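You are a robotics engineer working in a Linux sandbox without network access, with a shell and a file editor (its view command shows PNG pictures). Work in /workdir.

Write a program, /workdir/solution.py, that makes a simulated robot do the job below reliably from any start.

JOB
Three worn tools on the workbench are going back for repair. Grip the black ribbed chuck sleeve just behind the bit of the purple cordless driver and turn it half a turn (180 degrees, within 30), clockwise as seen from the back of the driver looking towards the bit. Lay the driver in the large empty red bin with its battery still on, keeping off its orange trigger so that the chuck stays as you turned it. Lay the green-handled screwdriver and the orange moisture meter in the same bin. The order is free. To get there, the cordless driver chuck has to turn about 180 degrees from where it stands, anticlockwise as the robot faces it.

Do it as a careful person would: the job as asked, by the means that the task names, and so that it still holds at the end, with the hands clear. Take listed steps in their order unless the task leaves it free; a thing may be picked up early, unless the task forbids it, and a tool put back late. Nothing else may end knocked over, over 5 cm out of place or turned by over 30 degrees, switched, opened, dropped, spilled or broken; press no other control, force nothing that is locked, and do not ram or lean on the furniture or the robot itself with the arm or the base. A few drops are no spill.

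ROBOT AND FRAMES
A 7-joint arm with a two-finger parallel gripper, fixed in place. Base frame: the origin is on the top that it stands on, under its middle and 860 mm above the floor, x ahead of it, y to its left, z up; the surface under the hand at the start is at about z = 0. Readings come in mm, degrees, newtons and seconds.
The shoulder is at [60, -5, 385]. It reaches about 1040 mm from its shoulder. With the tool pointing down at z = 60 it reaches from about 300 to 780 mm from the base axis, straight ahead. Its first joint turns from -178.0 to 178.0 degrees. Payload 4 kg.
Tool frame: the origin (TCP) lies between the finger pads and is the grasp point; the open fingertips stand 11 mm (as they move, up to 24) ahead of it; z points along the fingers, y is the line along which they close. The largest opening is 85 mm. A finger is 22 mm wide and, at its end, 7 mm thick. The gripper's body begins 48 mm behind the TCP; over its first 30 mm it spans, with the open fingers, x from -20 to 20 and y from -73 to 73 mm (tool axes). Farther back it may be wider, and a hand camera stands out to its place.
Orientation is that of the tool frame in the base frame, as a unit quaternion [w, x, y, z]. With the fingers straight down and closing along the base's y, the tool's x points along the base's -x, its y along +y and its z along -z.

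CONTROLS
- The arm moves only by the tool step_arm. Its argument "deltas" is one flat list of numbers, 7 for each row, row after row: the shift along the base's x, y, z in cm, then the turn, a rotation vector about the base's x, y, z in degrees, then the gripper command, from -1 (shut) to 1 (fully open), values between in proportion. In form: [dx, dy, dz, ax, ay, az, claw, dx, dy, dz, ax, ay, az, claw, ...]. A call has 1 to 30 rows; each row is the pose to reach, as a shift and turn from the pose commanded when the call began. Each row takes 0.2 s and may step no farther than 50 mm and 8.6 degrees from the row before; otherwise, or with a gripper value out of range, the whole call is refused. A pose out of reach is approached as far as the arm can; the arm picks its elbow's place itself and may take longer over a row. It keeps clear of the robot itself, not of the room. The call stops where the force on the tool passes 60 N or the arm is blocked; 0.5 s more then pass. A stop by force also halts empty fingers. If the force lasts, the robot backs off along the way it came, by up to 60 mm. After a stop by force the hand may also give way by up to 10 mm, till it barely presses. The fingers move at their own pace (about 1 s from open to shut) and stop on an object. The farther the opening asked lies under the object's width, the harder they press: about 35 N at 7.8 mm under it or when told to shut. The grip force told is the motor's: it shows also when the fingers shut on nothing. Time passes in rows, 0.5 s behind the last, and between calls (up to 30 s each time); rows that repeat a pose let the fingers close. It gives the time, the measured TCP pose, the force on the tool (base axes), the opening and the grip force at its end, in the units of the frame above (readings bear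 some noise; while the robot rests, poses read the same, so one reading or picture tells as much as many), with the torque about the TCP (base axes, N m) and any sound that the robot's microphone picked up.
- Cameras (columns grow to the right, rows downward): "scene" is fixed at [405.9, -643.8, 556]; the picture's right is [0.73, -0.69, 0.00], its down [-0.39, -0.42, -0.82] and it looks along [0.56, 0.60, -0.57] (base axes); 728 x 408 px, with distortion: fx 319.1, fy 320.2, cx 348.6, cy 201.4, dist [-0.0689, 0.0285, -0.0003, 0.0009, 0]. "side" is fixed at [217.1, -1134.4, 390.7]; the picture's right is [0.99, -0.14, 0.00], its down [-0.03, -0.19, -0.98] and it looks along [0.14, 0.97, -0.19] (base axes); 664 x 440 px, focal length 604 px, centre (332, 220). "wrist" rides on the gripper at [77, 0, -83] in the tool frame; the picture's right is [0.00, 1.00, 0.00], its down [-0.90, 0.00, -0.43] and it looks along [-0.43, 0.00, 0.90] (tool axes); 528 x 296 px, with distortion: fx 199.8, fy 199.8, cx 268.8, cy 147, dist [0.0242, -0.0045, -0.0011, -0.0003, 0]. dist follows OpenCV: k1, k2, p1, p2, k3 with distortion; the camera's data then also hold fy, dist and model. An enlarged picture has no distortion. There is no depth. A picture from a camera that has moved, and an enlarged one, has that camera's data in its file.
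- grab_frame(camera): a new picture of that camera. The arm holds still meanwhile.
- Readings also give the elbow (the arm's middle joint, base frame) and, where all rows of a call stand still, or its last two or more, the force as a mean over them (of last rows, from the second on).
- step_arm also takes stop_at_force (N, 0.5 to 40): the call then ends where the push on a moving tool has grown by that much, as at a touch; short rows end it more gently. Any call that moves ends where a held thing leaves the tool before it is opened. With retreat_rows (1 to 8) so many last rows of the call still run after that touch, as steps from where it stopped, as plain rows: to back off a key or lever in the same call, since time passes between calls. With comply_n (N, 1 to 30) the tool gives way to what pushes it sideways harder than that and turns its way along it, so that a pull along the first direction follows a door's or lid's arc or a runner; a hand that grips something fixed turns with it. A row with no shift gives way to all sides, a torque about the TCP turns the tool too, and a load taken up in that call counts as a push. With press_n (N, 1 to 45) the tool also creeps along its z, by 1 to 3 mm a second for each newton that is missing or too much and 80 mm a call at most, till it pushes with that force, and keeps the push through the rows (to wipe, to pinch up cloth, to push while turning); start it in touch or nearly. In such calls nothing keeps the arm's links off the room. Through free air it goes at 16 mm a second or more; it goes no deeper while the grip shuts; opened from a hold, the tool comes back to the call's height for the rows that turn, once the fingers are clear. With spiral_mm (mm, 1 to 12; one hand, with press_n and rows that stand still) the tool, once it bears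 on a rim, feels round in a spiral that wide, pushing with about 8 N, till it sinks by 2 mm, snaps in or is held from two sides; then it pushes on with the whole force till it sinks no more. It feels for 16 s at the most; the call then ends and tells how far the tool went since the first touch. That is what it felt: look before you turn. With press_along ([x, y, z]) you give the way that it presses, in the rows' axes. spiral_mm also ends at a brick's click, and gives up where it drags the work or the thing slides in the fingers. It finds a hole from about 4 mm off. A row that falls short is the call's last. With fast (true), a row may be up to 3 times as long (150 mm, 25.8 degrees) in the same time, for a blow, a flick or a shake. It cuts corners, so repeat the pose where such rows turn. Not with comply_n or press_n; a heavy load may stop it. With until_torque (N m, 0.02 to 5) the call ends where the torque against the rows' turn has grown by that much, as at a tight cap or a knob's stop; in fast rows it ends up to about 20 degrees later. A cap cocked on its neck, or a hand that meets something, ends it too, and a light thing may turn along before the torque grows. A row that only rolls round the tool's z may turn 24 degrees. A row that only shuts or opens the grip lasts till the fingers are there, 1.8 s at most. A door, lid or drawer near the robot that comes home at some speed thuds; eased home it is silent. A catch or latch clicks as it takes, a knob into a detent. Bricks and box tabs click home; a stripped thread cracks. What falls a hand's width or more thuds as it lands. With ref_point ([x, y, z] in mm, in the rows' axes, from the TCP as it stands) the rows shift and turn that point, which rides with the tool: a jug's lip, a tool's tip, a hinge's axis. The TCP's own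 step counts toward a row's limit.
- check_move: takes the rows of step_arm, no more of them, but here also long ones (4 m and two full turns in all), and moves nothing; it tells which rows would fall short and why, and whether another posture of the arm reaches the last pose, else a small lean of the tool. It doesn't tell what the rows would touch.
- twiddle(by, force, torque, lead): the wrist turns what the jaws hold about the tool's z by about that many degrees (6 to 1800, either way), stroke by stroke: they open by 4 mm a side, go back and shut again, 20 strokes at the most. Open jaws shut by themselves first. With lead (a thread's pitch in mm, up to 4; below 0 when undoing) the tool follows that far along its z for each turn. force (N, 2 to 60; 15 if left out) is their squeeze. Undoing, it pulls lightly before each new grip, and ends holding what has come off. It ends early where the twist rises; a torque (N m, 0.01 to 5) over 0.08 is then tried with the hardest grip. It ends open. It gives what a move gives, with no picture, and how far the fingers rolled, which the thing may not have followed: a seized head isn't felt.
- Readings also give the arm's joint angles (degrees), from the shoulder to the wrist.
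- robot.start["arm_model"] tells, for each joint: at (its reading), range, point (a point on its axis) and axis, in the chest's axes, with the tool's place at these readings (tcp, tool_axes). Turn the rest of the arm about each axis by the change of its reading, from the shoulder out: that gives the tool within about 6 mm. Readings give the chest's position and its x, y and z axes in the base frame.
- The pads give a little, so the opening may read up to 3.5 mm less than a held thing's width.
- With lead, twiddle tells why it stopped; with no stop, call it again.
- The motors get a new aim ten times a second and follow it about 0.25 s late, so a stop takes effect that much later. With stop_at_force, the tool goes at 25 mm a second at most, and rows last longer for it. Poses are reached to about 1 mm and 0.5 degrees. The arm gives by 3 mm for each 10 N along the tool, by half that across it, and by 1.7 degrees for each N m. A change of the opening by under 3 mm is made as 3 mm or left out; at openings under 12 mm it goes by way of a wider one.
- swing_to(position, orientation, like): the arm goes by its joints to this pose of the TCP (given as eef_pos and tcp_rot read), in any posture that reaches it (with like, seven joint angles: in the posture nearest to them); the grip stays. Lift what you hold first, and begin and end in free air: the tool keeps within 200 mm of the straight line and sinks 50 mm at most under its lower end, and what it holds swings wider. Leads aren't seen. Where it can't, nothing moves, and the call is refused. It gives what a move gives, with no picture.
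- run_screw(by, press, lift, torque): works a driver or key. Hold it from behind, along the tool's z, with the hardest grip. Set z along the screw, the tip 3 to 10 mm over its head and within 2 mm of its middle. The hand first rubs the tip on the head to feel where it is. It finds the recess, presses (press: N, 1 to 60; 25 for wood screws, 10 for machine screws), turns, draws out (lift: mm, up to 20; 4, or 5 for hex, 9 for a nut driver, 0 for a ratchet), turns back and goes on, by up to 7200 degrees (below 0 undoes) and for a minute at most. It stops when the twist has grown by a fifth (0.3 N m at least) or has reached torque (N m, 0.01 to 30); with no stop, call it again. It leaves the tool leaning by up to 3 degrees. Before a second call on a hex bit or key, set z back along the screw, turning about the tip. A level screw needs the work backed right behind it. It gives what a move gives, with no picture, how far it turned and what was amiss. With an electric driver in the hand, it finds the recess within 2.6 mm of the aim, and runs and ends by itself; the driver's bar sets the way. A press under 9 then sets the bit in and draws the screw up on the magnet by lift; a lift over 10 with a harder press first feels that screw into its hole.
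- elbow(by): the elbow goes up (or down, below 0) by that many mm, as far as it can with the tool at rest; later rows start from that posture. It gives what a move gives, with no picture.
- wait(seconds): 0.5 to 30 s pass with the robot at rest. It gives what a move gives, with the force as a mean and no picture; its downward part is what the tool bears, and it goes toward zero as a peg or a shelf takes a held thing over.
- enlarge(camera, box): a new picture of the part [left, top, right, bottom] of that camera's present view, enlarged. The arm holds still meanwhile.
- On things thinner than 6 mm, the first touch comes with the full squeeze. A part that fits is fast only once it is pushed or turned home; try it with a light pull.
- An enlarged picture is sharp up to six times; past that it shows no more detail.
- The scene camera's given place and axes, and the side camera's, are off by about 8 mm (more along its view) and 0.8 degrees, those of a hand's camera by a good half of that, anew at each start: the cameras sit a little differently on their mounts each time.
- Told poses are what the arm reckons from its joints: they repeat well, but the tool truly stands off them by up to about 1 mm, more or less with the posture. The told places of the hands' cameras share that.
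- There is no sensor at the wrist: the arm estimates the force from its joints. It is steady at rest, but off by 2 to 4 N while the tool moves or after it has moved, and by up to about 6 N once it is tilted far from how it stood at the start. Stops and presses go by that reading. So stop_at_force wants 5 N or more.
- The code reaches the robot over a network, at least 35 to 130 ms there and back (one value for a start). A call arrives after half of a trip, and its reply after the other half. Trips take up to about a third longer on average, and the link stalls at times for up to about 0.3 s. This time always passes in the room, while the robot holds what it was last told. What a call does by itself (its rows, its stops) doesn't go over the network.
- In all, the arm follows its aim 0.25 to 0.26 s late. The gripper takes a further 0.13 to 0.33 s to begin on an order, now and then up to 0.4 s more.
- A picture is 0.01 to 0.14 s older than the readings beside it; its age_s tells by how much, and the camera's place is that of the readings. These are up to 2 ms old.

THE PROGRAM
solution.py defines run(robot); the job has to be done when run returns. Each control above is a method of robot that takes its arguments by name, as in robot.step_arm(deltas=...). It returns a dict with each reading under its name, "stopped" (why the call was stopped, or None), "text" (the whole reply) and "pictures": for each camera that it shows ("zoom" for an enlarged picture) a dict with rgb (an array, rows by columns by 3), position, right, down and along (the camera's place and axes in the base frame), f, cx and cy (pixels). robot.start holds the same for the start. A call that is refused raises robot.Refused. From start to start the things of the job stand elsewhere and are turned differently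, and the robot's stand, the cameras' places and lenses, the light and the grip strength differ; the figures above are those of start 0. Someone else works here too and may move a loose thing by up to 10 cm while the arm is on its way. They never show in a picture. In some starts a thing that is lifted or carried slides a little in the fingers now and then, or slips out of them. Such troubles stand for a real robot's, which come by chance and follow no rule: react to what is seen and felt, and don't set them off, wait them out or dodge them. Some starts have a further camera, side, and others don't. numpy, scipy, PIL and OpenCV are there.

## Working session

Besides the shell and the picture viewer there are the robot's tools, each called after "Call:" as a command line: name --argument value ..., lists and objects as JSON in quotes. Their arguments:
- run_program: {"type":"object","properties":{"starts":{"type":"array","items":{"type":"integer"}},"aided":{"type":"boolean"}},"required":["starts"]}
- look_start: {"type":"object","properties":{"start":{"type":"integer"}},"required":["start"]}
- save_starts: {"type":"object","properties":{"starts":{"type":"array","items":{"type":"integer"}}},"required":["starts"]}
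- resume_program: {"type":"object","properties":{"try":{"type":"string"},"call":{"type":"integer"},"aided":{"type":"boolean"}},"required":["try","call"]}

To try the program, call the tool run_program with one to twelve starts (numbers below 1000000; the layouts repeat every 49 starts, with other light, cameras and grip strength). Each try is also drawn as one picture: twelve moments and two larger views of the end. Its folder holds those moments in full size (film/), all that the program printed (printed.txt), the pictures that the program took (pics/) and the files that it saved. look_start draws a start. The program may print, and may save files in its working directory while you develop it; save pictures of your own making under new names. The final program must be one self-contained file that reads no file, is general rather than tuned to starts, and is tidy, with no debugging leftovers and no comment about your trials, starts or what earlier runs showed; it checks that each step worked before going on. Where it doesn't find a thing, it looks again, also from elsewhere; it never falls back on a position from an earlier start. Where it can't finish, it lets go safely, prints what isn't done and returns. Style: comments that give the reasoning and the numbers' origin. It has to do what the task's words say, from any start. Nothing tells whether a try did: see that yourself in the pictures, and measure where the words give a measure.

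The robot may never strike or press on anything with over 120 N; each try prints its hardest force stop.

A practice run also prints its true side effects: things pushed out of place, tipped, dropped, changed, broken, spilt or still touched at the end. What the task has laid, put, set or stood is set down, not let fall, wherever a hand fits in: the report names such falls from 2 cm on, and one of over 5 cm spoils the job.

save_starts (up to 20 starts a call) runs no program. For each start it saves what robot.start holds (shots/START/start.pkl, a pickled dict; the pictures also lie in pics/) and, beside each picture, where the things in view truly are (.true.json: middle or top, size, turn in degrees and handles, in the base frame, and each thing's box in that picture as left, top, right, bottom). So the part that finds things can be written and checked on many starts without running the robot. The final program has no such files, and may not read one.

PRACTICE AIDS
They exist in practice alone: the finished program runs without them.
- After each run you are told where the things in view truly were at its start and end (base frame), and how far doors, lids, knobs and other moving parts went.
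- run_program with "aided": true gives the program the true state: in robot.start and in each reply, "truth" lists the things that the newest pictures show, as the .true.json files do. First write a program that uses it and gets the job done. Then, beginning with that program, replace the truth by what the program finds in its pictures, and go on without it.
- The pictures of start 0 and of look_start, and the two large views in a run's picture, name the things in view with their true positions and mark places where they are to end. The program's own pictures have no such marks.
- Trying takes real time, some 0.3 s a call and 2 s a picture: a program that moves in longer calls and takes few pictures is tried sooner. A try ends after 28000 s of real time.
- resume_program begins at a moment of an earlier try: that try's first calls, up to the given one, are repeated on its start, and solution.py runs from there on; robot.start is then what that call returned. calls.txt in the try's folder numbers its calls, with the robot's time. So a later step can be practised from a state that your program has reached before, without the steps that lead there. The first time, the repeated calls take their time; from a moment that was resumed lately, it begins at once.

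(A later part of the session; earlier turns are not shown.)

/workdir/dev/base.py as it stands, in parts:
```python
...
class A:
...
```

View /workdir/dev/m1.png

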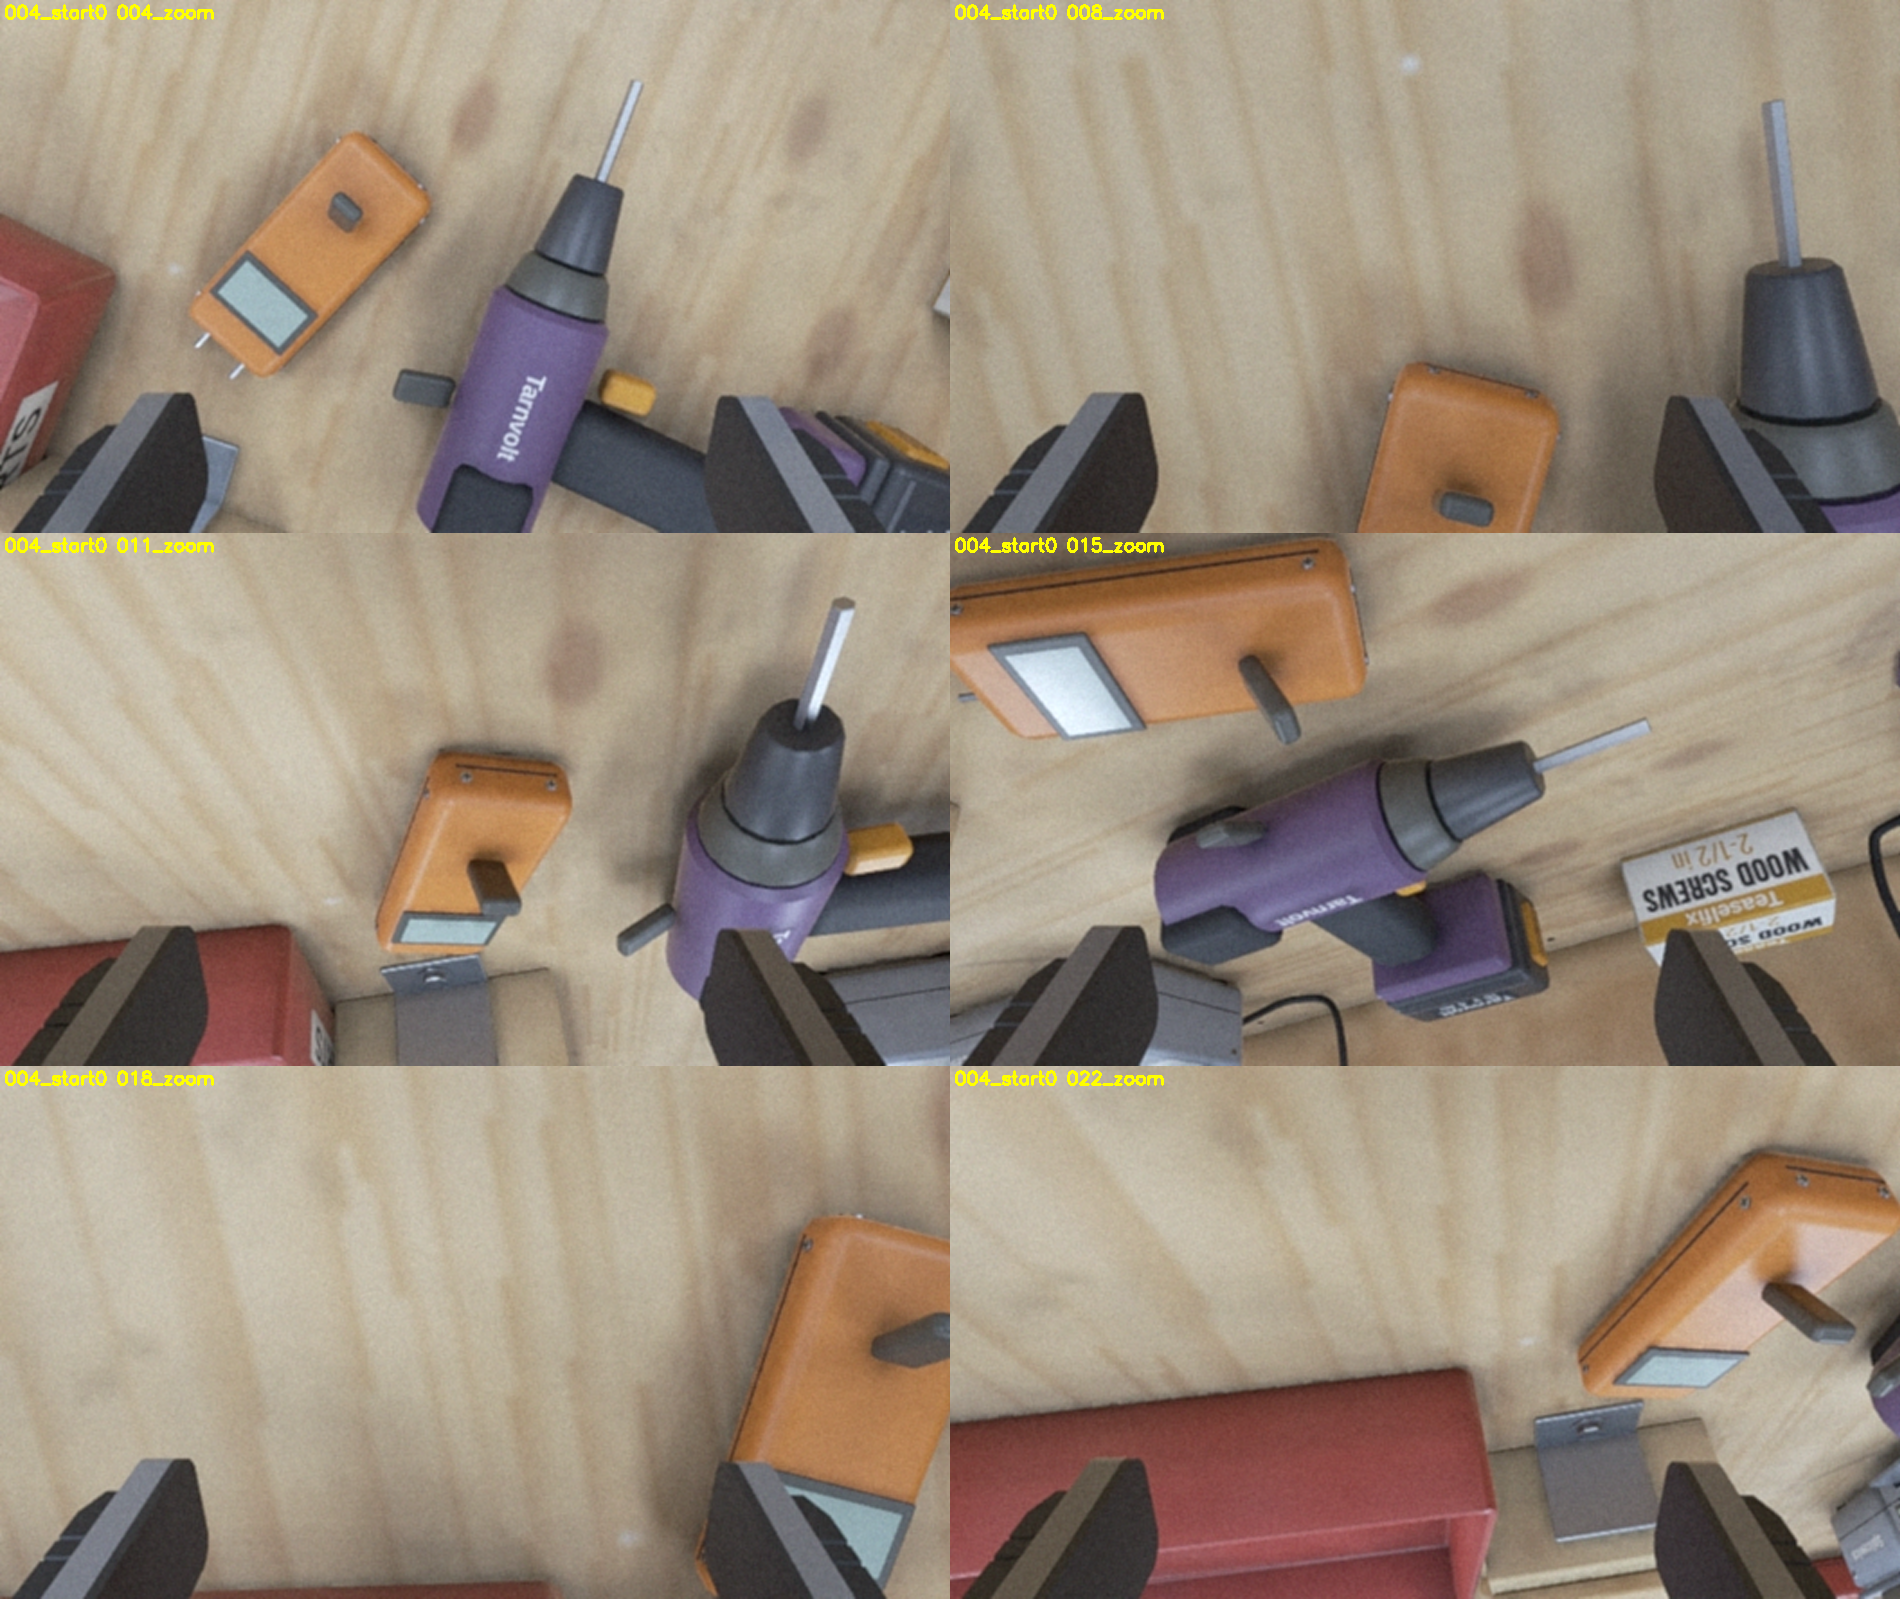

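View /workdir/runs/004_start0/film.png

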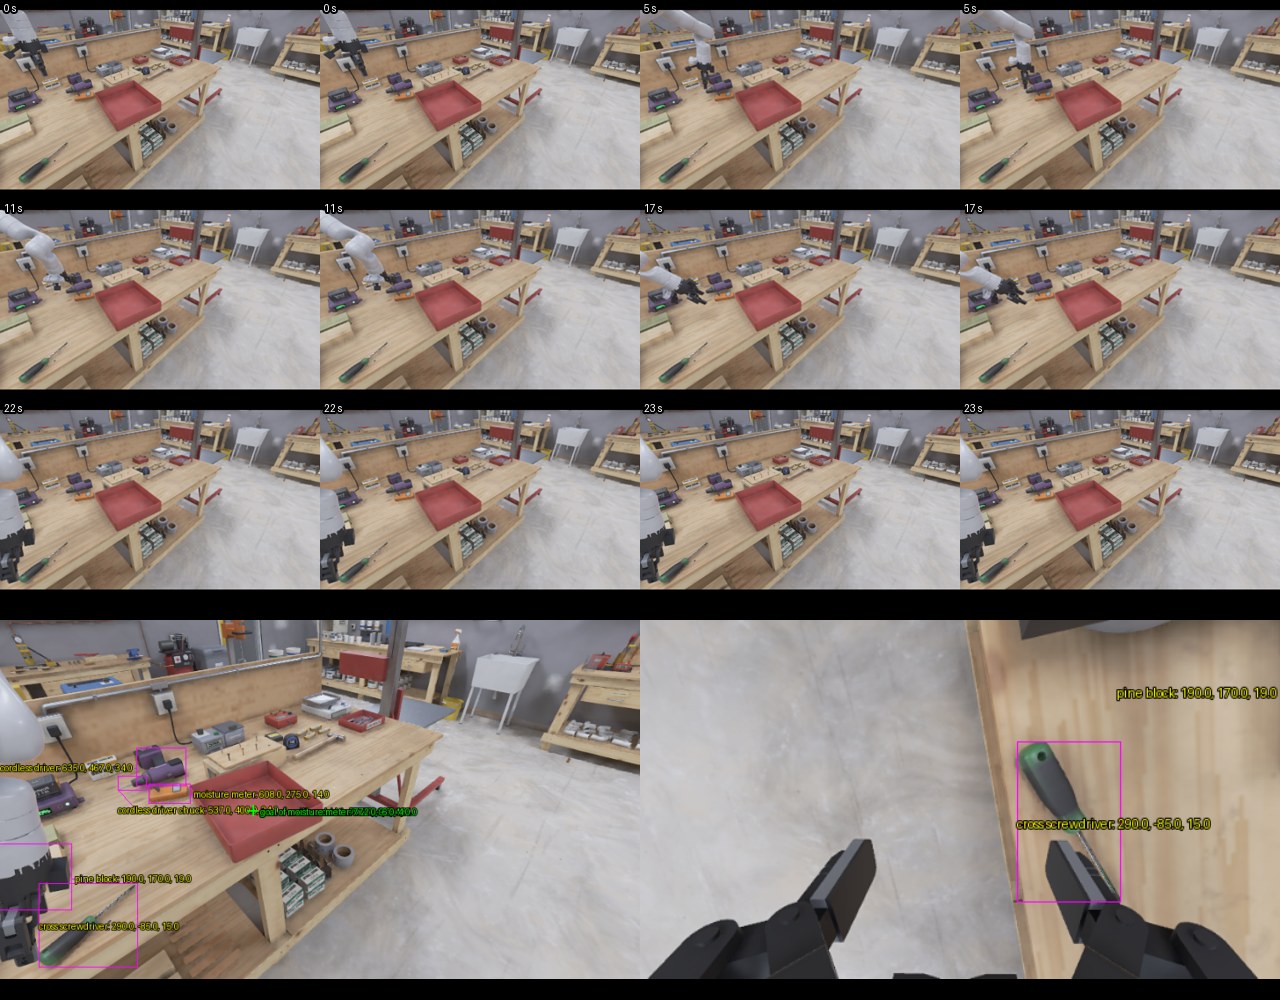

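```bash
cd /workdir; cat > dev/k1.py <<'E'
import pickle,numpy as np
np.set_printoptions(precision=3,suppress=True,linewidth=200)
from scipy.spatial.transform import Rotation as Rot
for s in [0,1,9,35]:
    st=pickle.load(open(f'shots/{s}/start.pkl','rb')); m=st['arm_model']
    P=np.array(m['point']);A=np.array(m['axis']);A/=np.linalg.norm(A,axis=1)[:,None]
    R=np.eye(3);t=np.zeros(3)
    print(s,st['chest position'],m['at'])
    for i in range(7):
        print(' ',R@P[i]+t,R@A[i])
        Ri=Rot.from_rotvec(A[i]*np.radians(0-m['at'][i])).as_matrix()
        t=R@(P[i]-Ri@P[i])+t; R=R@Ri
    print(R@m['tcp']+t, R@np.array(m['tool_axes']).T, m['range'])
for s in range(40):
    st=pickle.load(open(f'shots/{s}/start.pkl','rb')); w=st['pictures']['wrist']
    q=st['tcp_rot'];R=Rot.from_quat(q[1:]+q[:1]).as_matrix()
    print(s,st['joint angles'],st['tcp_rot'],R.T@(w['position']-st['eef_pos']),R.T@w['along'],w['rgb'].shape,w['f'],w['cx'],w['cy'],w.get('dist'),w.get('model'),st['chest position'][2])
E
python3 dev/k1.py
```

```text
0 [-0.1, -0.1, 384.6] [-2.85, 25.32, -37.79, 101.86, 17.9, 58.83, 138.41]
  [  60.     0.  -128.3] [0. 0. 1.]
  [59.969 -5.408 -0.   ] [-0.  1.  0.]
  [ 60.003 -11.751 210.43 ] [ 0. -0. -1.]
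  [ 59.888  -5.361 420.828] [-0.  1. -0.]
  [ 59.859   1.066 629.33 ] [ 0. -0. -1.]
  [ 59.864   1.2   735.214] [-0.  1. -0.]
  [ 59.847   1.351 902.714] [ 0. -0. -1.]
[  59.803    1.344 1044.715] [[-1. -0. -0.]
 [ 0. -1.  0.]
 [-0.  0.  1.]] [[-175.0, 175.0], [-126.0, 126.0], [-175.0, 175.0], [2.0, 145.0], [-175.0, 175.0], [-117.0, 117.0], [-175.0, 175.0]]
1 [0.0, -0.1, 384.9] [-33.23, 42.65, -55.72, 88.93, 36.89, 68.3, 150.16]
  [  60.     0.  -128.3] [0. 0. 1.]
  [60.04  -5.353  0.   ] [-0.  1.  0.]
  [ 59.958 -11.714 210.392] [-0. -0. -1.]
  [ 59.989  -5.354 420.799] [ 0.  1. -0.]
  [ 59.997   1.032 629.22 ] [-0. -0. -1.]
  [ 60.031   1.234 735.18 ] [-0.  1. -0.]
  [ 60.092   1.426 902.581] [-0. -0. -1.]
[  60.112    1.442 1044.681] [[-1. -0.  0.]
 [ 0. -1.  0.]
 [ 0.  0.  1.]] [[-175.0, 175.0], [-126.0, 126.0], [-175.0, 175.0], [2.0, 145.0], [-175.0, 175.0], [-117.0, 117.0], [-175.0, 175.0]]
9 [0.1, 0.0, 384.6] [-75.13, 26.96, 8.41, 80.72, -3.98, 72.57, -96.16]
  [  60.     0.  -128.3] [0. 0. 1.]
  [60.019 -5.385  0.   ] [0. 1. 0.]
  [ 59.959 -11.767 210.443] [-0.  0. -1.]
  [ 59.982  -5.381 420.843] [-0.  1. -0.]
  [ 60.065   1.013 629.266] [ 0. -0. -1.]
  [ 60.002   1.145 735.189] [0. 1. 0.]
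  [ 59.994   1.344 902.689] [ 0.  0. -1.]
[  59.991    1.343 1044.689] [[-1.  0. -0.]
 [-0. -1. -0.]
 [-0. -0.  1.]] [[-175.0, 175.0], [-126.0, 126.0], [-175.0, 175.0], [2.0, 145.0], [-175.0, 175.0], [-117.0, 117.0], [-175.0, 175.0]]
35 [0.0, -0.2, 384.7] [-120.54, 31.27, 4.73, 89.22, -2.83, 59.59, -53.89]
  [  60.     0.  -128.3] [0. 0. 1.]
  [60.012 -5.334  0.   ] [-0.  1.  0.]
  [ 59.968 -11.738 210.449] [ 0.  0. -1.]
  [ 59.921  -5.365 420.747] [-0.  1. -0.]
  [ 59.852   1.04  629.173] [ 0.  0. -1.]
  [ 59.867   1.125 735.157] [-0.  1. -0.]
  [ 59.873   1.341 902.557] [ 0.  0. -1.]
[  59.832    1.352 1044.657] [[-1.  0. -0.]
 [-0. -1. -0.]
 [-0. -0.  1.]] [[-175.0, 175.0], [-126.0, 126.0], [-175.0, 175.0], [2.0, 145.0], [-175.0, 175.0], [-117.0, 117.0], [-175.0, 175.0]]
0 [-2.8, 25.3, -37.8, 101.9, 17.9, 58.8, 138.4] [0.001, -0.001, 1.0, 0.0] [ 77.032   1.154 -82.854] [-0.429 -0.     0.903] (296, 528, 3) 199.8 268.8 147.0 [ 0.024 -0.004 -0.001 -0.     0.   ] radial 384.6
1 [-33.2, 42.7, -55.7, 88.9, 36.9, 68.3, 150.2] [0.0, 0.003, 1.0, 0.002] [ 77.598  -0.333 -83.201] [-0.43  -0.002  0.903] (296, 528, 3) 199.8 268.8 147.0 [ 0.024 -0.004 -0.001 -0.     0.   ] radial 384.9
2 [39.2, 44.6, 79.9, 84.7, -43.9, 86.8, -140.2] [0.0, 0.001, 1.0, 0.0] [ 75.799  -0.452 -83.2  ] [-0.43   0.     0.903] (296, 528, 3) 199.8 268.8 147.0 [ 0.024 -0.004 -0.001 -0.     0.   ] radial 384.8
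3 [-18.7, 33.5, -54.9, 93.2, 29.0, 68.7, 137.4] [0.0, 0.0, 1.0, 0.0] [ 75.7   0.5 -82.7] [-0.43   0.001  0.903] (296, 528, 3) 199.8 268.8 147.0 [ 0.024 -0.004 -0.001 -0.     0.   ] radial 384.9
4 [-5.3, 21.6, 32.1, 91.9, -12.0, 69.9, -140.3] [0.0, 0.001, 1.0, 0.0] [ 77.002   0.946 -83.4  ] [-0.43   0.     0.903] (296, 528, 3) 199.8 268.8 147.0 [ 0.024 -0.004 -0.001 -0.     0.   ] radial 384.6
5 [-16.6, 28.2, 24.5, 81.8, -11.9, 72.5, -137.9] [0.001, 0.0, 1.0, 0.0] [ 77.433   0.8   -83.455] [-0.427 -0.001  0.904] (296, 528, 3) 199.8 268.8 147.0 [ 0.024 -0.004 -0.001 -0.     0.   ] radial 384.8
6 [-18.4, 21.1, -44.1, 96.7, 15.6, 68.5, 150.4] [0.0, 0.001, 1.0, 0.0] [ 77.599  -0.655 -83.1  ] [-0.43   0.002  0.903] (296, 528, 3) 199.8 268.8 147.0 [ 0.024 -0.004 -0.001 -0.     0.   ] radial 384.7
7 [4.1, 33.1, 40.0, 88.8, -22.5, 66.4, -139.5] [0.0, 0.0, 1.0, 0.0] [ 77.7  -0.3 -82.9] [-0.43   0.001  0.903] (296, 528, 3) 199.8 268.8 147.0 [ 0.024 -0.004 -0.001 -0.     0.   ] radial 384.8
8 [-6.3, 32.0, 31.4, 88.7, -17.9, 64.2, -138.4] [0.001, 0.0, 1.0, 0.0] [ 77.034   0.7   -83.054] [-0.43  -0.001  0.903] (296, 528, 3) 199.8 268.8 147.0 [ 0.024 -0.004 -0.001 -0.     0.   ] radial 384.8
9 [-75.1, 27.0, 8.4, 80.7, -4.0, 72.6, -96.2] [0.0, 0.0, 1.0, 0.0] [ 76.6   1.2 -83.1] [-0.431 -0.001  0.902] (296, 528, 3) 199.8 268.8 147.0 [ 0.024 -0.004 -0.001 -0.     0.   ] radial 384.6
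10 [-1.9, 31.4, -38.0, 91.7, 20.9, 64.2, 138.7] [0.0, 0.0, 1.0, 0.0] [ 76.2   0.7 -83.2] [-0.43  -0.     0.903] (296, 528, 3) 199.8 268.8 147.0 [ 0.024 -0.004 -0.001 -0.     0.   ] radial 384.6
11 [4.6, 28.8, 39.2, 89.4, -19.1, 68.6, -141.9] [0.0, 0.0, 1.0, 0.0] [ 77.4   0.3 -82.9] [-0.43   0.001  0.903] (296, 528, 3) 199.8 268.8 147.0 [ 0.024 -0.004 -0.001 -0.     0.   ] radial 384.8
12 [29.5, 16.6, -14.4, 107.0, 4.9, 56.9, 133.9] [0.001, 0.0, 1.0, 0.0] [ 76.934   0.7   -82.854] [-0.429  0.     0.903] (296, 528, 3) 199.8 268.8 147.0 [ 0.024 -0.004 -0.001 -0.     0.   ] radial 384.8
13 [-25.8, 41.5, -59.2, 86.1, 36.5, 73.1, 142.3] [0.001, 0.001, 1.0, 0.001] [ 77.834   0.011 -83.256] [-0.432 -0.001  0.902] (296, 528, 3) 199.8 268.8 147.0 [ 0.024 -0.004 -0.001 -0.     0.   ] radial 384.8
14 [-22.1, 40.7, -59.3, 84.8, 35.5, 74.7, 139.6] [0.001, 0.0, 1.0, 0.001] [ 77.534   0.766 -83.054] [-0.43  -0.001  0.903] (296, 528, 3) 199.8 268.8 147.0 [ 0.024 -0.004 -0.001 -0.     0.   ] radial 384.9
15 [60.9, 19.9, -5.5, 100.5, 2.2, 59.7, 112.8] [0.0, 0.001, 1.0, 0.0] [ 77.9    -0.256 -83.   ] [-0.431  0.002  0.902] (296, 528, 3) 199.8 268.8 147.0 [ 0.024 -0.004 -0.001 -0.     0.   ] radial 385.2
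16 [12.5, 42.2, -28.8, 70.8, 20.0, 71.7, 138.7] [0.001, 0.001, 1.0, 0.0] [ 75.934   0.248 -83.152] [-0.431  0.002  0.903] (296, 528, 3) 199.8 268.8 147.0 [ 0.024 -0.004 -0.001 -0.     0.   ] radial 384.9
17 [49.5, 28.6, 4.3, 79.5, -2.1, 72.0, 134.8] [0.0, 0.001, 1.0, 0.0] [ 77.298  -1.255 -83.1  ] [-0.43   0.001  0.903] (296, 528, 3) 199.8 268.8 147.0 [ 0.024 -0.004 -0.001 -0.     0.   ] radial 384.8
18 [-8.9, 38.2, -43.5, 88.8, 28.2, 64.2, 139.1] [0.001, 0.0, 1.0, 0.001] [ 75.734   0.566 -82.951] [-0.429 -0.001  0.903] (296, 528, 3) 199.8 268.8 147.0 [ 0.024 -0.004 -0.001 -0.     0.   ] radial 384.9
19 [-28.7, 51.2, -62.4, 85.1, 46.5, 72.1, 140.6] [0.001, 0.0, 1.0, 0.0] [ 76.134  -0.2   -83.152] [-0.429  0.     0.903] (296, 528, 3) 199.8 268.8 147.0 [ 0.024 -0.004 -0.001 -0.     0.   ] radial 384.8
20 [27.1, 25.4, 52.1, 95.4, -21.1, 69.7, -150.3] [0.0, 0.001, 1.0, 0.0] [ 76.298  -1.253 -83.   ] [-0.43  -0.     0.903] (296, 528, 3) 199.8 268.8 147.0 [ 0.024 -0.004 -0.001 -0.     0.   ] radial 384.6
21 [27.6, 32.8, 53.4, 98.1, -28.9, 64.1, -145.4] [0.0, 0.0, 1.0, 0.001] [ 76.4     1.366 -82.897] [-0.431 -0.002  0.903] (296, 528, 3) 199.8 268.8 147.0 [ 0.024 -0.004 -0.001 -0.     0.   ] radial 384.8
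22 [66.5, 23.2, -4.4, 93.5, 1.9, 63.5, 108.6] [0.0, 0.0, 1.0, 0.0] [ 77.7  -0.3 -83. ] [-0.429 -0.001  0.903] (296, 528, 3) 199.8 268.8 147.0 [ 0.024 -0.004 -0.001 -0.     0.   ] radial 384.9
23 [-83.1, 37.7, 4.7, 80.3, -3.3, 62.2, -91.5] [0.0, -0.001, 1.0, 0.001] [ 77.002  -0.98  -83.202] [-0.428 -0.002  0.904] (296, 528, 3) 199.8 268.8 147.0 [ 0.024 -0.004 -0.001 -0.     0.   ] radial 384.8
24 [-30.3, 31.0, -64.5, 93.5, 28.6, 74.1, 140.9] [-0.001, 0.0, 1.0, 0.002] [ 75.966   0.233 -83.148] [-0.43  -0.002  0.903] (296, 528, 3) 199.8 268.8 147.0 [ 0.024 -0.004 -0.001 -0.     0.   ] radial 384.9
25 [-50.5, 16.2, 5.6, 102.1, -1.7, 61.8, -123.3] [0.0, 0.0, 1.0, 0.0] [ 77.8  -0.6 -82.9] [-0.429 -0.     0.903] (296, 528, 3) 199.8 268.8 147.0 [ 0.024 -0.004 -0.001 -0.     0.   ] radial 384.7
26 [-9.0, 31.8, 29.4, 88.5, -16.7, 64.1, -137.9] [0.001, 0.0, 1.0, 0.0] [ 76.434  -0.7   -83.153] [-0.429 -0.001  0.903] (296, 528, 3) 199.8 268.8 147.0 [ 0.024 -0.004 -0.001 -0.     0.   ] radial 384.9
27 [17.1, 30.0, -23.9, 81.6, 12.4, 70.9, 137.7] [0.0, 0.001, 1.0, 0.0] [ 78.099  -0.356 -83.1  ] [-0.43   0.001  0.903] (296, 528, 3) 199.8 268.8 147.0 [ 0.024 -0.004 -0.001 -0.     0.   ] radial 384.8
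28 [-12.3, 22.7, 24.5, 107.6, -11.7, 52.1, -137.7] [0.0, 0.0, 1.0, 0.0] [ 77.4  -0.7 -82.8] [-0.43  -0.     0.903] (296, 528, 3) 199.8 268.8 147.0 [ 0.024 -0.004 -0.001 -0.     0.   ] radial 384.8
29 [-113.0, 27.1, 6.8, 93.3, -3.7, 59.8, -59.4] [0.001, 0.003, 1.0, -0.001] [ 77.041   0.872 -82.957] [-0.431 -0.     0.903] (296, 528, 3) 199.8 268.8 147.0 [ 0.024 -0.004 -0.001 -0.     0.   ] radial 384.8
30 [43.3, 14.3, -6.0, 104.2, 1.7, 61.6, 130.1] [0.0, 0.0, 1.0, 0.0] [ 76.2   1.1 -82.8] [-0.43  -0.     0.903] (296, 528, 3) 199.8 268.8 147.0 [ 0.024 -0.004 -0.001 -0.     0.   ] radial 384.9
31 [-21.2, 37.7, -55.8, 82.5, 31.3, 76.2, 143.7] [0.001, 0.001, 1.0, 0.001] [ 77.632  -0.789 -83.457] [-0.429 -0.001  0.903] (296, 528, 3) 199.8 268.8 147.0 [ 0.024 -0.004 -0.001 -0.     0.   ] radial 384.8
32 [10.7, 37.0, 43.2, 92.9, -28.0, 61.4, -139.7] [0.0, 0.001, 1.0, 0.0] [ 77.5    -0.055 -83.2  ] [-0.43   0.001  0.903] (296, 528, 3) 199.8 268.8 147.0 [ 0.024 -0.004 -0.001 -0.     0.   ] radial 384.8
33 [-19.1, 35.1, -55.6, 89.1, 29.9, 71.8, 138.9] [0.0, 0.0, 1.0, 0.0] [ 77.2  -0.8 -83.2] [-0.432  0.     0.902] (296, 528, 3) 199.8 268.8 147.0 [ 0.024 -0.004 -0.001 -0.     0.   ] radial 384.8
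34 [-17.3, 44.8, -55.4, 84.1, 37.8, 70.9, 137.4] [0.001, 0.0, 1.0, 0.0] [ 77.134  -1.1   -82.854] [-0.43   0.     0.903] (296, 528, 3) 199.8 268.8 147.0 [ 0.024 -0.004 -0.001 -0.     0.   ] radial 384.8
35 [-120.5, 31.3, 4.7, 89.2, -2.8, 59.6, -53.9] [0.0, -0.001, 1.0, 0.0] [ 76.702  -0.747 -83.2  ] [-0.429 -0.     0.903] (296, 528, 3) 199.8 268.8 147.0 [ 0.024 -0.004 -0.001 -0.     0.   ] radial 384.7
36 [-22.7, 40.1, -58.4, 84.5, 34.7, 74.6, 141.1] [0.002, 0.001, 1.0, 0.0] [ 76.37    0.947 -83.106] [-0.43   0.001  0.903] (296, 528, 3) 199.8 268.8 147.0 [ 0.024 -0.004 -0.001 -0.     0.   ] radial 384.8
37 [58.8, 19.1, -3.8, 92.9, 1.3, 68.0, 117.1] [0.0, 0.0, 1.0, 0.0] [ 76.4   1.1 -83. ] [-0.429 -0.     0.903] (296, 528, 3) 199.8 268.8 147.0 [ 0.024 -0.004 -0.001 -0.     0.   ] radial 384.8
38 [-28.6, 30.7, -63.5, 93.3, 28.4, 73.9, 140.2] [0.001, 0.0, 1.0, 0.0] [ 76.934   0.8   -82.854] [-0.43  -0.001  0.903] (296, 528, 3) 199.8 268.8 147.0 [ 0.024 -0.004 -0.001 -0.     0.   ] radial 384.7
39 [14.9, 38.6, 51.0, 82.7, -30.5, 73.1, -141.3] [0.0, 0.0, 1.0, 0.0] [ 75.8  -0.6 -83. ] [-0.431  0.002  0.902] (296, 528, 3) 199.8 268.8 147.0 [ 0.024 -0.004 -0.001 -0.     0.   ] radial 384.9
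```

```bash
cd /workdir; cat > dev/base.py <<'E'
import numpy as np, cv2, os, sys, pickle, time
from scipy.spatial.transform import Rotation as Rot
np.set_printoptions(precision=2,suppress=True,linewidth=200)
def qR(q): return Rot.from_quat([q[1],q[2],q[3],q[0]]).as_matrix()
def Rq(R):
    q=Rot.from_matrix(R).as_quat(); return [float(q[3]),float(q[0]),float(q[1]),float(q[2])]
def rv(a,deg): a=np.array(a,float); return Rot.from_rotvec(a/np.linalg.norm(a)*np.radians(deg)).as_matrix()
X,Y,Z=np.eye(3)
def hand(az,lean=0,roll=0):
    # tool x (camera side) toward azimuth az; lean>0: wrist leans away from the camera side
    return rv(Z,az)@rv(X,roll)@rv(Y,-lean)@np.diag([1.,-1,-1])
S=np.array([60,0,385.]); LA,LB,LC=420.8,314.4,309.5
def ik(p,R,sw=0):
    W=p-LC*R[:,2]; v=W-S; d=np.linalg.norm(v)
    if d>LA+LB-1: return None
    u=v/d; q4=np.pi-np.arccos((LA**2+LB**2-d*d)/(2*LA*LB))
    al=(LA**2-LB**2+d*d)/(2*d); h=np.sqrt(LA**2-al**2)
    up=Z-u*u[2]; up/=np.linalg.norm(up); e=al*u+h*(rv(u,sw)@up)
    q1=np.arctan2(e[1],e[0]); q2=np.arccos(e[2]/LA)
    R2=rv(Z,np.degrees(q1))@rv(Y,np.degrees(q2)); f=R2.T@(v-e); q3=-np.arctan2(f[1],f[0])
    R4=R2@rv(Z,-np.degrees(q3))@rv(Y,np.degrees(q4)); M=R4.T@R@np.diag([-1.,-1,1])
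    a,b,c=Rot.from_matrix(M).as_euler('ZYZ')
    return np.degrees([q1,q2,q3,q4,-a,b,-c])
class A:
    def __init__(s,robot):
        s.r=robot; s.last=robot.start; s.sync(); s.g=1.0; s.n=0
        s.T={}; s.upd(robot.start)
    def upd(s,r):
        for t in r.get('truth',[]): s.T[t['name']]=t
    def sync(s):
        s.p=np.array(s.last['eef_pos'],float); s.R=qR(s.last['tcp_rot'])
    def swing(s,p,R,sw=0):
        q=ik(np.array(p,float),R,sw); print('like',q)
        s.last=s.r.swing_to(position=[float(v) for v in p],orientation=Rq(R),like=[float(v) for v in q]); s.p,s.R=np.array(p,float),R
        s.show('swing')
    def go(s,poses,g=None,mm=40,deg=7,hold=1,**kw):
        if g is not None: s.g=g
        pts=[]; p0,R0=s.p,s.R
        for p,R in poses:
            p=np.array(p,float); w=Rot.from_matrix(R@R0.T).as_rotvec()
            n=max(1,int(np.ceil(max(np.linalg.norm(p-p0)/mm,np.degrees(np.linalg.norm(w))/deg))))
            for k in range(1,n+1): pts.append((p0+(p-p0)*k/n,Rot.from_rotvec(w*k/n).as_matrix()@R0))
            p0,R0=p,R
        pts+= [pts[-1]]*hold
        for i in range(0,len(pts),30):
            d=[]
            for p,R in pts[i:i+30]:
                d+=list((p-s.p)/10)+list(np.degrees(Rot.from_matrix(R@s.R.T).as_rotvec()))+[s.g]
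            s.last=s.r.step_arm(deltas=[float(v) for v in d],**kw)
            if s.last['stopped'] or 'out of reach' in s.last['text']:
                print('STOP',s.last['stopped'],s.last['text']); s.sync(); return False
            s.p,s.R=pts[i:i+30][-1]
        return True
    def grip(s,mm):
        s.go([(s.p,s.R)],g=float(np.clip(mm/42.5-1,-1,1)),hold=3)
    def show(s,tag=''):
        L=s.last; print(tag,'t',L['time'],'p',L['eef_pos'],'err',np.round(np.array(L['eef_pos'])-s.p,1),np.degrees(Rot.from_matrix(qR(L['tcp_rot'])@s.R.T).as_rotvec()).round(1),'F',L['wrist_force'],'M',L['moment'],'gap',L['finger_gap'],L['grasp_force'],'q',L['joint angles'],{k:v for k,v in L.items() if k not in KNOWN})
    def cam_at(s,target,dist,R):
        al=R@np.array([-0.43,0,0.903])
        return np.array(target)-al*dist-R@np.array([77,0,-83.]),R
    def pic(s,box=None):
        r=s.r.enlarge(camera='wrist',box=box) if box else s.r.grab_frame(camera='wrist'); s.upd(r); return r
KNOWN={'time','eef_pos','tcp_rot','wrist_force','moment','finger_gap','grasp_force','joint angles','elbow','chest position','chest axes','text','pictures','truth','stopped',"joints allow a turn about the tool's z of"}
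E
cat > dev/e2.py <<'E'
def run(robot):
    a=A(robot)
    ch=a.T['cordless driver chuck']; c=np.array(ch['pivot']); u=np.array(ch['axis']); u/=np.linalg.norm(u)
    az=np.degrees(np.arctan2(-u[1],-u[0])); v=np.cross(u,Z)
    P=20
    R=hand(az,P); a.swing(c+Z*200+u*60,R); a.pic()
    a.go([(c+Z*90,R)]); a.show('hover'); a.pic(); a.pic([170,70,370,220])
    for s in [0,5,10,15]:
        R=hand(az,P); p=c+u*s-R[:,2]*8
        a.go([(p,R)],mm=10); a.show('at %d'%s); a.grip(0); a.show('  shut'); a.pic(); print(a.T['cordless driver chuck'],a.T['cordless driver']); a.grip(70)
    for k in range(3):
        def pose(r):
            R=hand(az,P,r); return c+u*5-R[:,2]*8,R
        a.grip(56); a.go([pose(r) for r in ([0,15,30] if k==0 else [-15,0,15,30])]); a.show('back'); a.grip(0); a.show(' shut')
        a.go([pose(r) for r in range(25,-31,-5)]); a.show(' turned'); a.pic();  print(a.T['cordless driver chuck'],a.T['cordless driver'])
    a.grip(56); a.go([pose(-15),pose(0)]); a.grip(85); a.go([(c+Z*120,a.R)])
    h=np.array(a.T['cordless driver']['handles'][0]); R=hand(az+80,20)
    a.go([(h+Z*120,R)]); a.show('over handle'); a.pic(); a.go([(h+Z*5,R)],mm=15,hold=3); a.show('at handle');a.pic()
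    a.grip(0); a.show('shut'); a.go([(a.p+Z*40,R)],mm=5,hold=4); a.show('lifted'); a.pic(); print(a.T['cordless driver'])
    a.last=robot.wait(seconds=3); a.show('wait');a.pic(); print(a.T['cordless driver'])
    a.go([(a.p-Z*40,R)],mm=5,hold=4); a.show('down'); a.grip(85); a.show('open'); a.go([(a.p+Z*100,R)]); a.pic(); print(a.T['cordless driver chuck'],a.T['cordless driver'])
E
cat dev/base.py dev/e2.py > solution.py
```

```text
(no output)
```

Call:
run_program --starts '[2]' --aided true

```text
start 2: the program ran to its end; ended at 88 s after 53 calls; force stops 0; side effects: none; picture: runs/005_start2/film.png
truly, at the start (base frame, mm): cordless driver chuck middle [537.0, 400.0, 34.0], turned to -0.0 degrees (shut 0.0, open 360.0); cross screwdriver middle [375.0, 209.0, 15.0], turned -111.0 degrees; bad parts bin top [745.0, -2.0, 4.0], turned 180.0 degrees; cordless driver middle [635.0, 467.0, 34.0], turned 180.0 degrees; moisture meter middle [514.0, 247.0, 14.0], turned 157.0 degrees; parts bin middle [745.0, -2.0, 35.0], turned 180.0 degrees; moisture meter power switch middle [530.0, 284.0, 44.0], turned to -0.0 degrees (shut 0.0, open 50.0); black screw middle [820.0, 205.0, 102.0], slid to 0.0 (shut 0.0, open 25.0)
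truly, at the end (base frame, mm): cordless driver chuck middle [521.0, 403.0, 34.0], turned to 179.2 degrees (shut 0.0, open 360.0); cross screwdriver middle [375.0, 209.0, 15.0], turned -111.0 degrees; bad parts bin top [745.0, -2.0, 4.0], turned 180.0 degrees; cordless driver middle [623.0, 464.0, 34.0], turned 176.0 degrees; moisture meter middle [514.0, 247.0, 14.0], turned 157.0 degrees; cordless driver trigger middle [597.0, 448.0, 34.0], slid to -0.0 (shut 0.0, open 8.0); battery pack middle [636.0, 586.0, 34.0], turned 176.0 degrees; cordless driver direction switch middle [621.0, 352.0, 40.0], turned to 0.0 degrees (shut 0.0, open 50.0); moisture meter power switch middle [530.0, 284.0, 44.0], turned to -0.0 degrees (shut 0.0, open 50.0); box of wood screws middle [470.0, 630.0, 30.0], turned -2.0 degrees; label printer text dial middle [875.0, 558.0, 82.0], turned to 0.0 degrees (shut 0.0, open 120.0); label printer cord middle [828.0, 658.0, 57.0]; label printer plug middle [800.0, 680.0, 200.0], turned 0.0 degrees; first nail middle [830.0, 275.0, 102.0], slid to 0.0 (shut 0.0, open 25.0); label printer print button middle [925.0, 505.0, 77.0], slid to -0.0 (shut 0.0, open 5.0); label printer middle [951.0, 532.0, 35.0], turned 0.0 degrees
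truly, parts that move: cordless driver chuck turns from 0 (shut) to 360 (open) degrees: -0 at the start, -0.5 to 179.5 on the way, 179.2 at the end; moisture meter power switch turns from 0 (shut) to 50 (open) degrees: -0 at the start, -0 to -0 on the way, -0 at the end; black screw slides from 0 (shut) to 25 (open) mm: 0 at the start, 0 to 0 on the way, 0 at the end; cordless driver trigger slides from 0 (shut) to 8 (open) mm: -0 at the start, -0 to -0 on the way, -0 at the end; cordless driver direction switch turns from 0 (shut) to 50 (open) degrees: 0 at the start, 0 to 0 on the way, 0 at the end; first nail slides from 0 (shut) to 25 (open) mm: 0 at the start, 0 to 0 on the way, 0 at the end; label printer text dial turns from 0 (shut) to 120 (open) degrees: 0 at the start, 0 to 0 on the way, 0 at the end; label printer print button slides from 0 (shut) to 5 (open) mm: -0 at the start, -0 to -0 on the way, -0 at the end
0.3, 0.6] M [0.11, 0.35, 0.24] gap 45.2 27.8 q [22.9, 82.1, -39.3, 39.8, 29.2, 51.3, 38.7] {'mean force': [3.05, 0.04, 0.58]}
STOP stopped in row 12: the arm was blocked; the commanded pose is now the measured one time: 76.9
eef_pos: [635.9, 479.2, 40.0]
tcp_rot: [-0.109, 0.756, 0.634, 0.119]
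wrist_force: [1.2, 1.2, -4.4]
mean force: [2.45, 1.62, -10.28]
moment: [-0.13, -0.67, 0.08]
finger_gap: 44.0
grasp_force: 25.0
joint angles: [22.6, 80.7, -39.5, 43.4, 31.1, 50.6, 35.3]
elbow: [445.0, 153.0, 457.0]
joints allow a turn about the tool's z of: [240.0, -150.0]
chest position: [-0.0, 0.0, 384.8]
chest axes: [[1.0, 0.0, -0.0001], [0.0, 1.0, -0.0001], [0.0001, 0.0001, 1.0]]
stops so far: 1
stopped in row 12: the arm was blocked; the commanded pose is now the measured one
lifted t 76.9 p [635.9, 479.2, 40.0] err [0. 0. 0.] [0. 0. 0.] F [1.2, 1.2, -4.4] M [-0.13, -0.67, 0.08] gap 44.0 25.0 q [22.6, 80.7, -39.5, 43.4, 31.1, 50.6, 35.3] {'mean force': [2.45, 1.62, -10.28], 'stops so far': 1, 'stopped in row 12': 'the arm was blocked; the commanded pose is now the measured one'}
{'name': 'cordless driver', 'centre': [621.0, 463.0, 34.0], 'size': [150.0, 68.0, 194.0], 'yaw': 176.0, 'tilt': 90, 'foot_top_z': [0.0, 68.0], 'handles': [[636.0, 480.0, 34.0]]}
wait t 80.5 p [634.5, 478.4, 39.9] err [-1.4 -0.8 -0.1] [-0.2  0.   0.1] F [-0.7, 2.0, -3.6] M [-0.2, -0.73, -0.57] gap 44.0 24.3 q [22.6, 80.5, -39.4, 43.8, 31.2, 50.6, 35.1] {'mean force': [0.91, 0.78, -2.55], 'stops so far': 1}
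{'name': 'cordless driver', 'centre': [619.0, 462.0, 34.0], 'size': [150.0, 68.0, 194.0], 'yaw': 176.0, 'tilt': 90, 'foot_top_z': [0.0, 68.0], 'handles': [[634.0, 479.0, 34.0]]}
down t 83.5 p [639.0, 482.8, 29.2] err [ 3.1  3.6 29.2] [ 0.3 -0.1  0. ] F [-8.8, -7.4, 32.0] M [-0.06, -0.02, -0.03] gap 44.4 25.3 q [22.1, 81.5, -39.3, 44.8, 31.1, 47.0, 35.6] {'mean force': [-8.08, -7.16, 32.16], 'stops so far': 1}
open t 86.6 p [638.9, 482.8, 29.3] err [ 3.   3.6 29.3] [ 0.3 -0.  -0.1] F [1.9, -1.4, -0.5] M [0.19, 0.3, -0.05] gap 85.2 0.0 q [22.1, 81.3, -39.2, 44.9, 30.9, 46.9, 35.6] {'mean force': [1.79, -1.59, -0.68], 'stops so far': 1}
{'name': 'cordless driver chuck', 'centre': [521.0, 403.0, 34.0], 'moves': 'turns', 'axis': [-1.0, 0.06, 0.0], 'pivot': [534.0, 403.0, 34.0], 'now': 179.2, 'shut_open': [0.0, 360.0]} {'name': 'cordless driver', 'centre': [623.0, 464.0, 34.0], 'size': [150.0, 68.0, 194.0], 'yaw': 176.0, 'tilt': 90, 'foot_top_z': [0.0, 68.0], 'handles': [[638.0, 481.0, 34.0]]}
```

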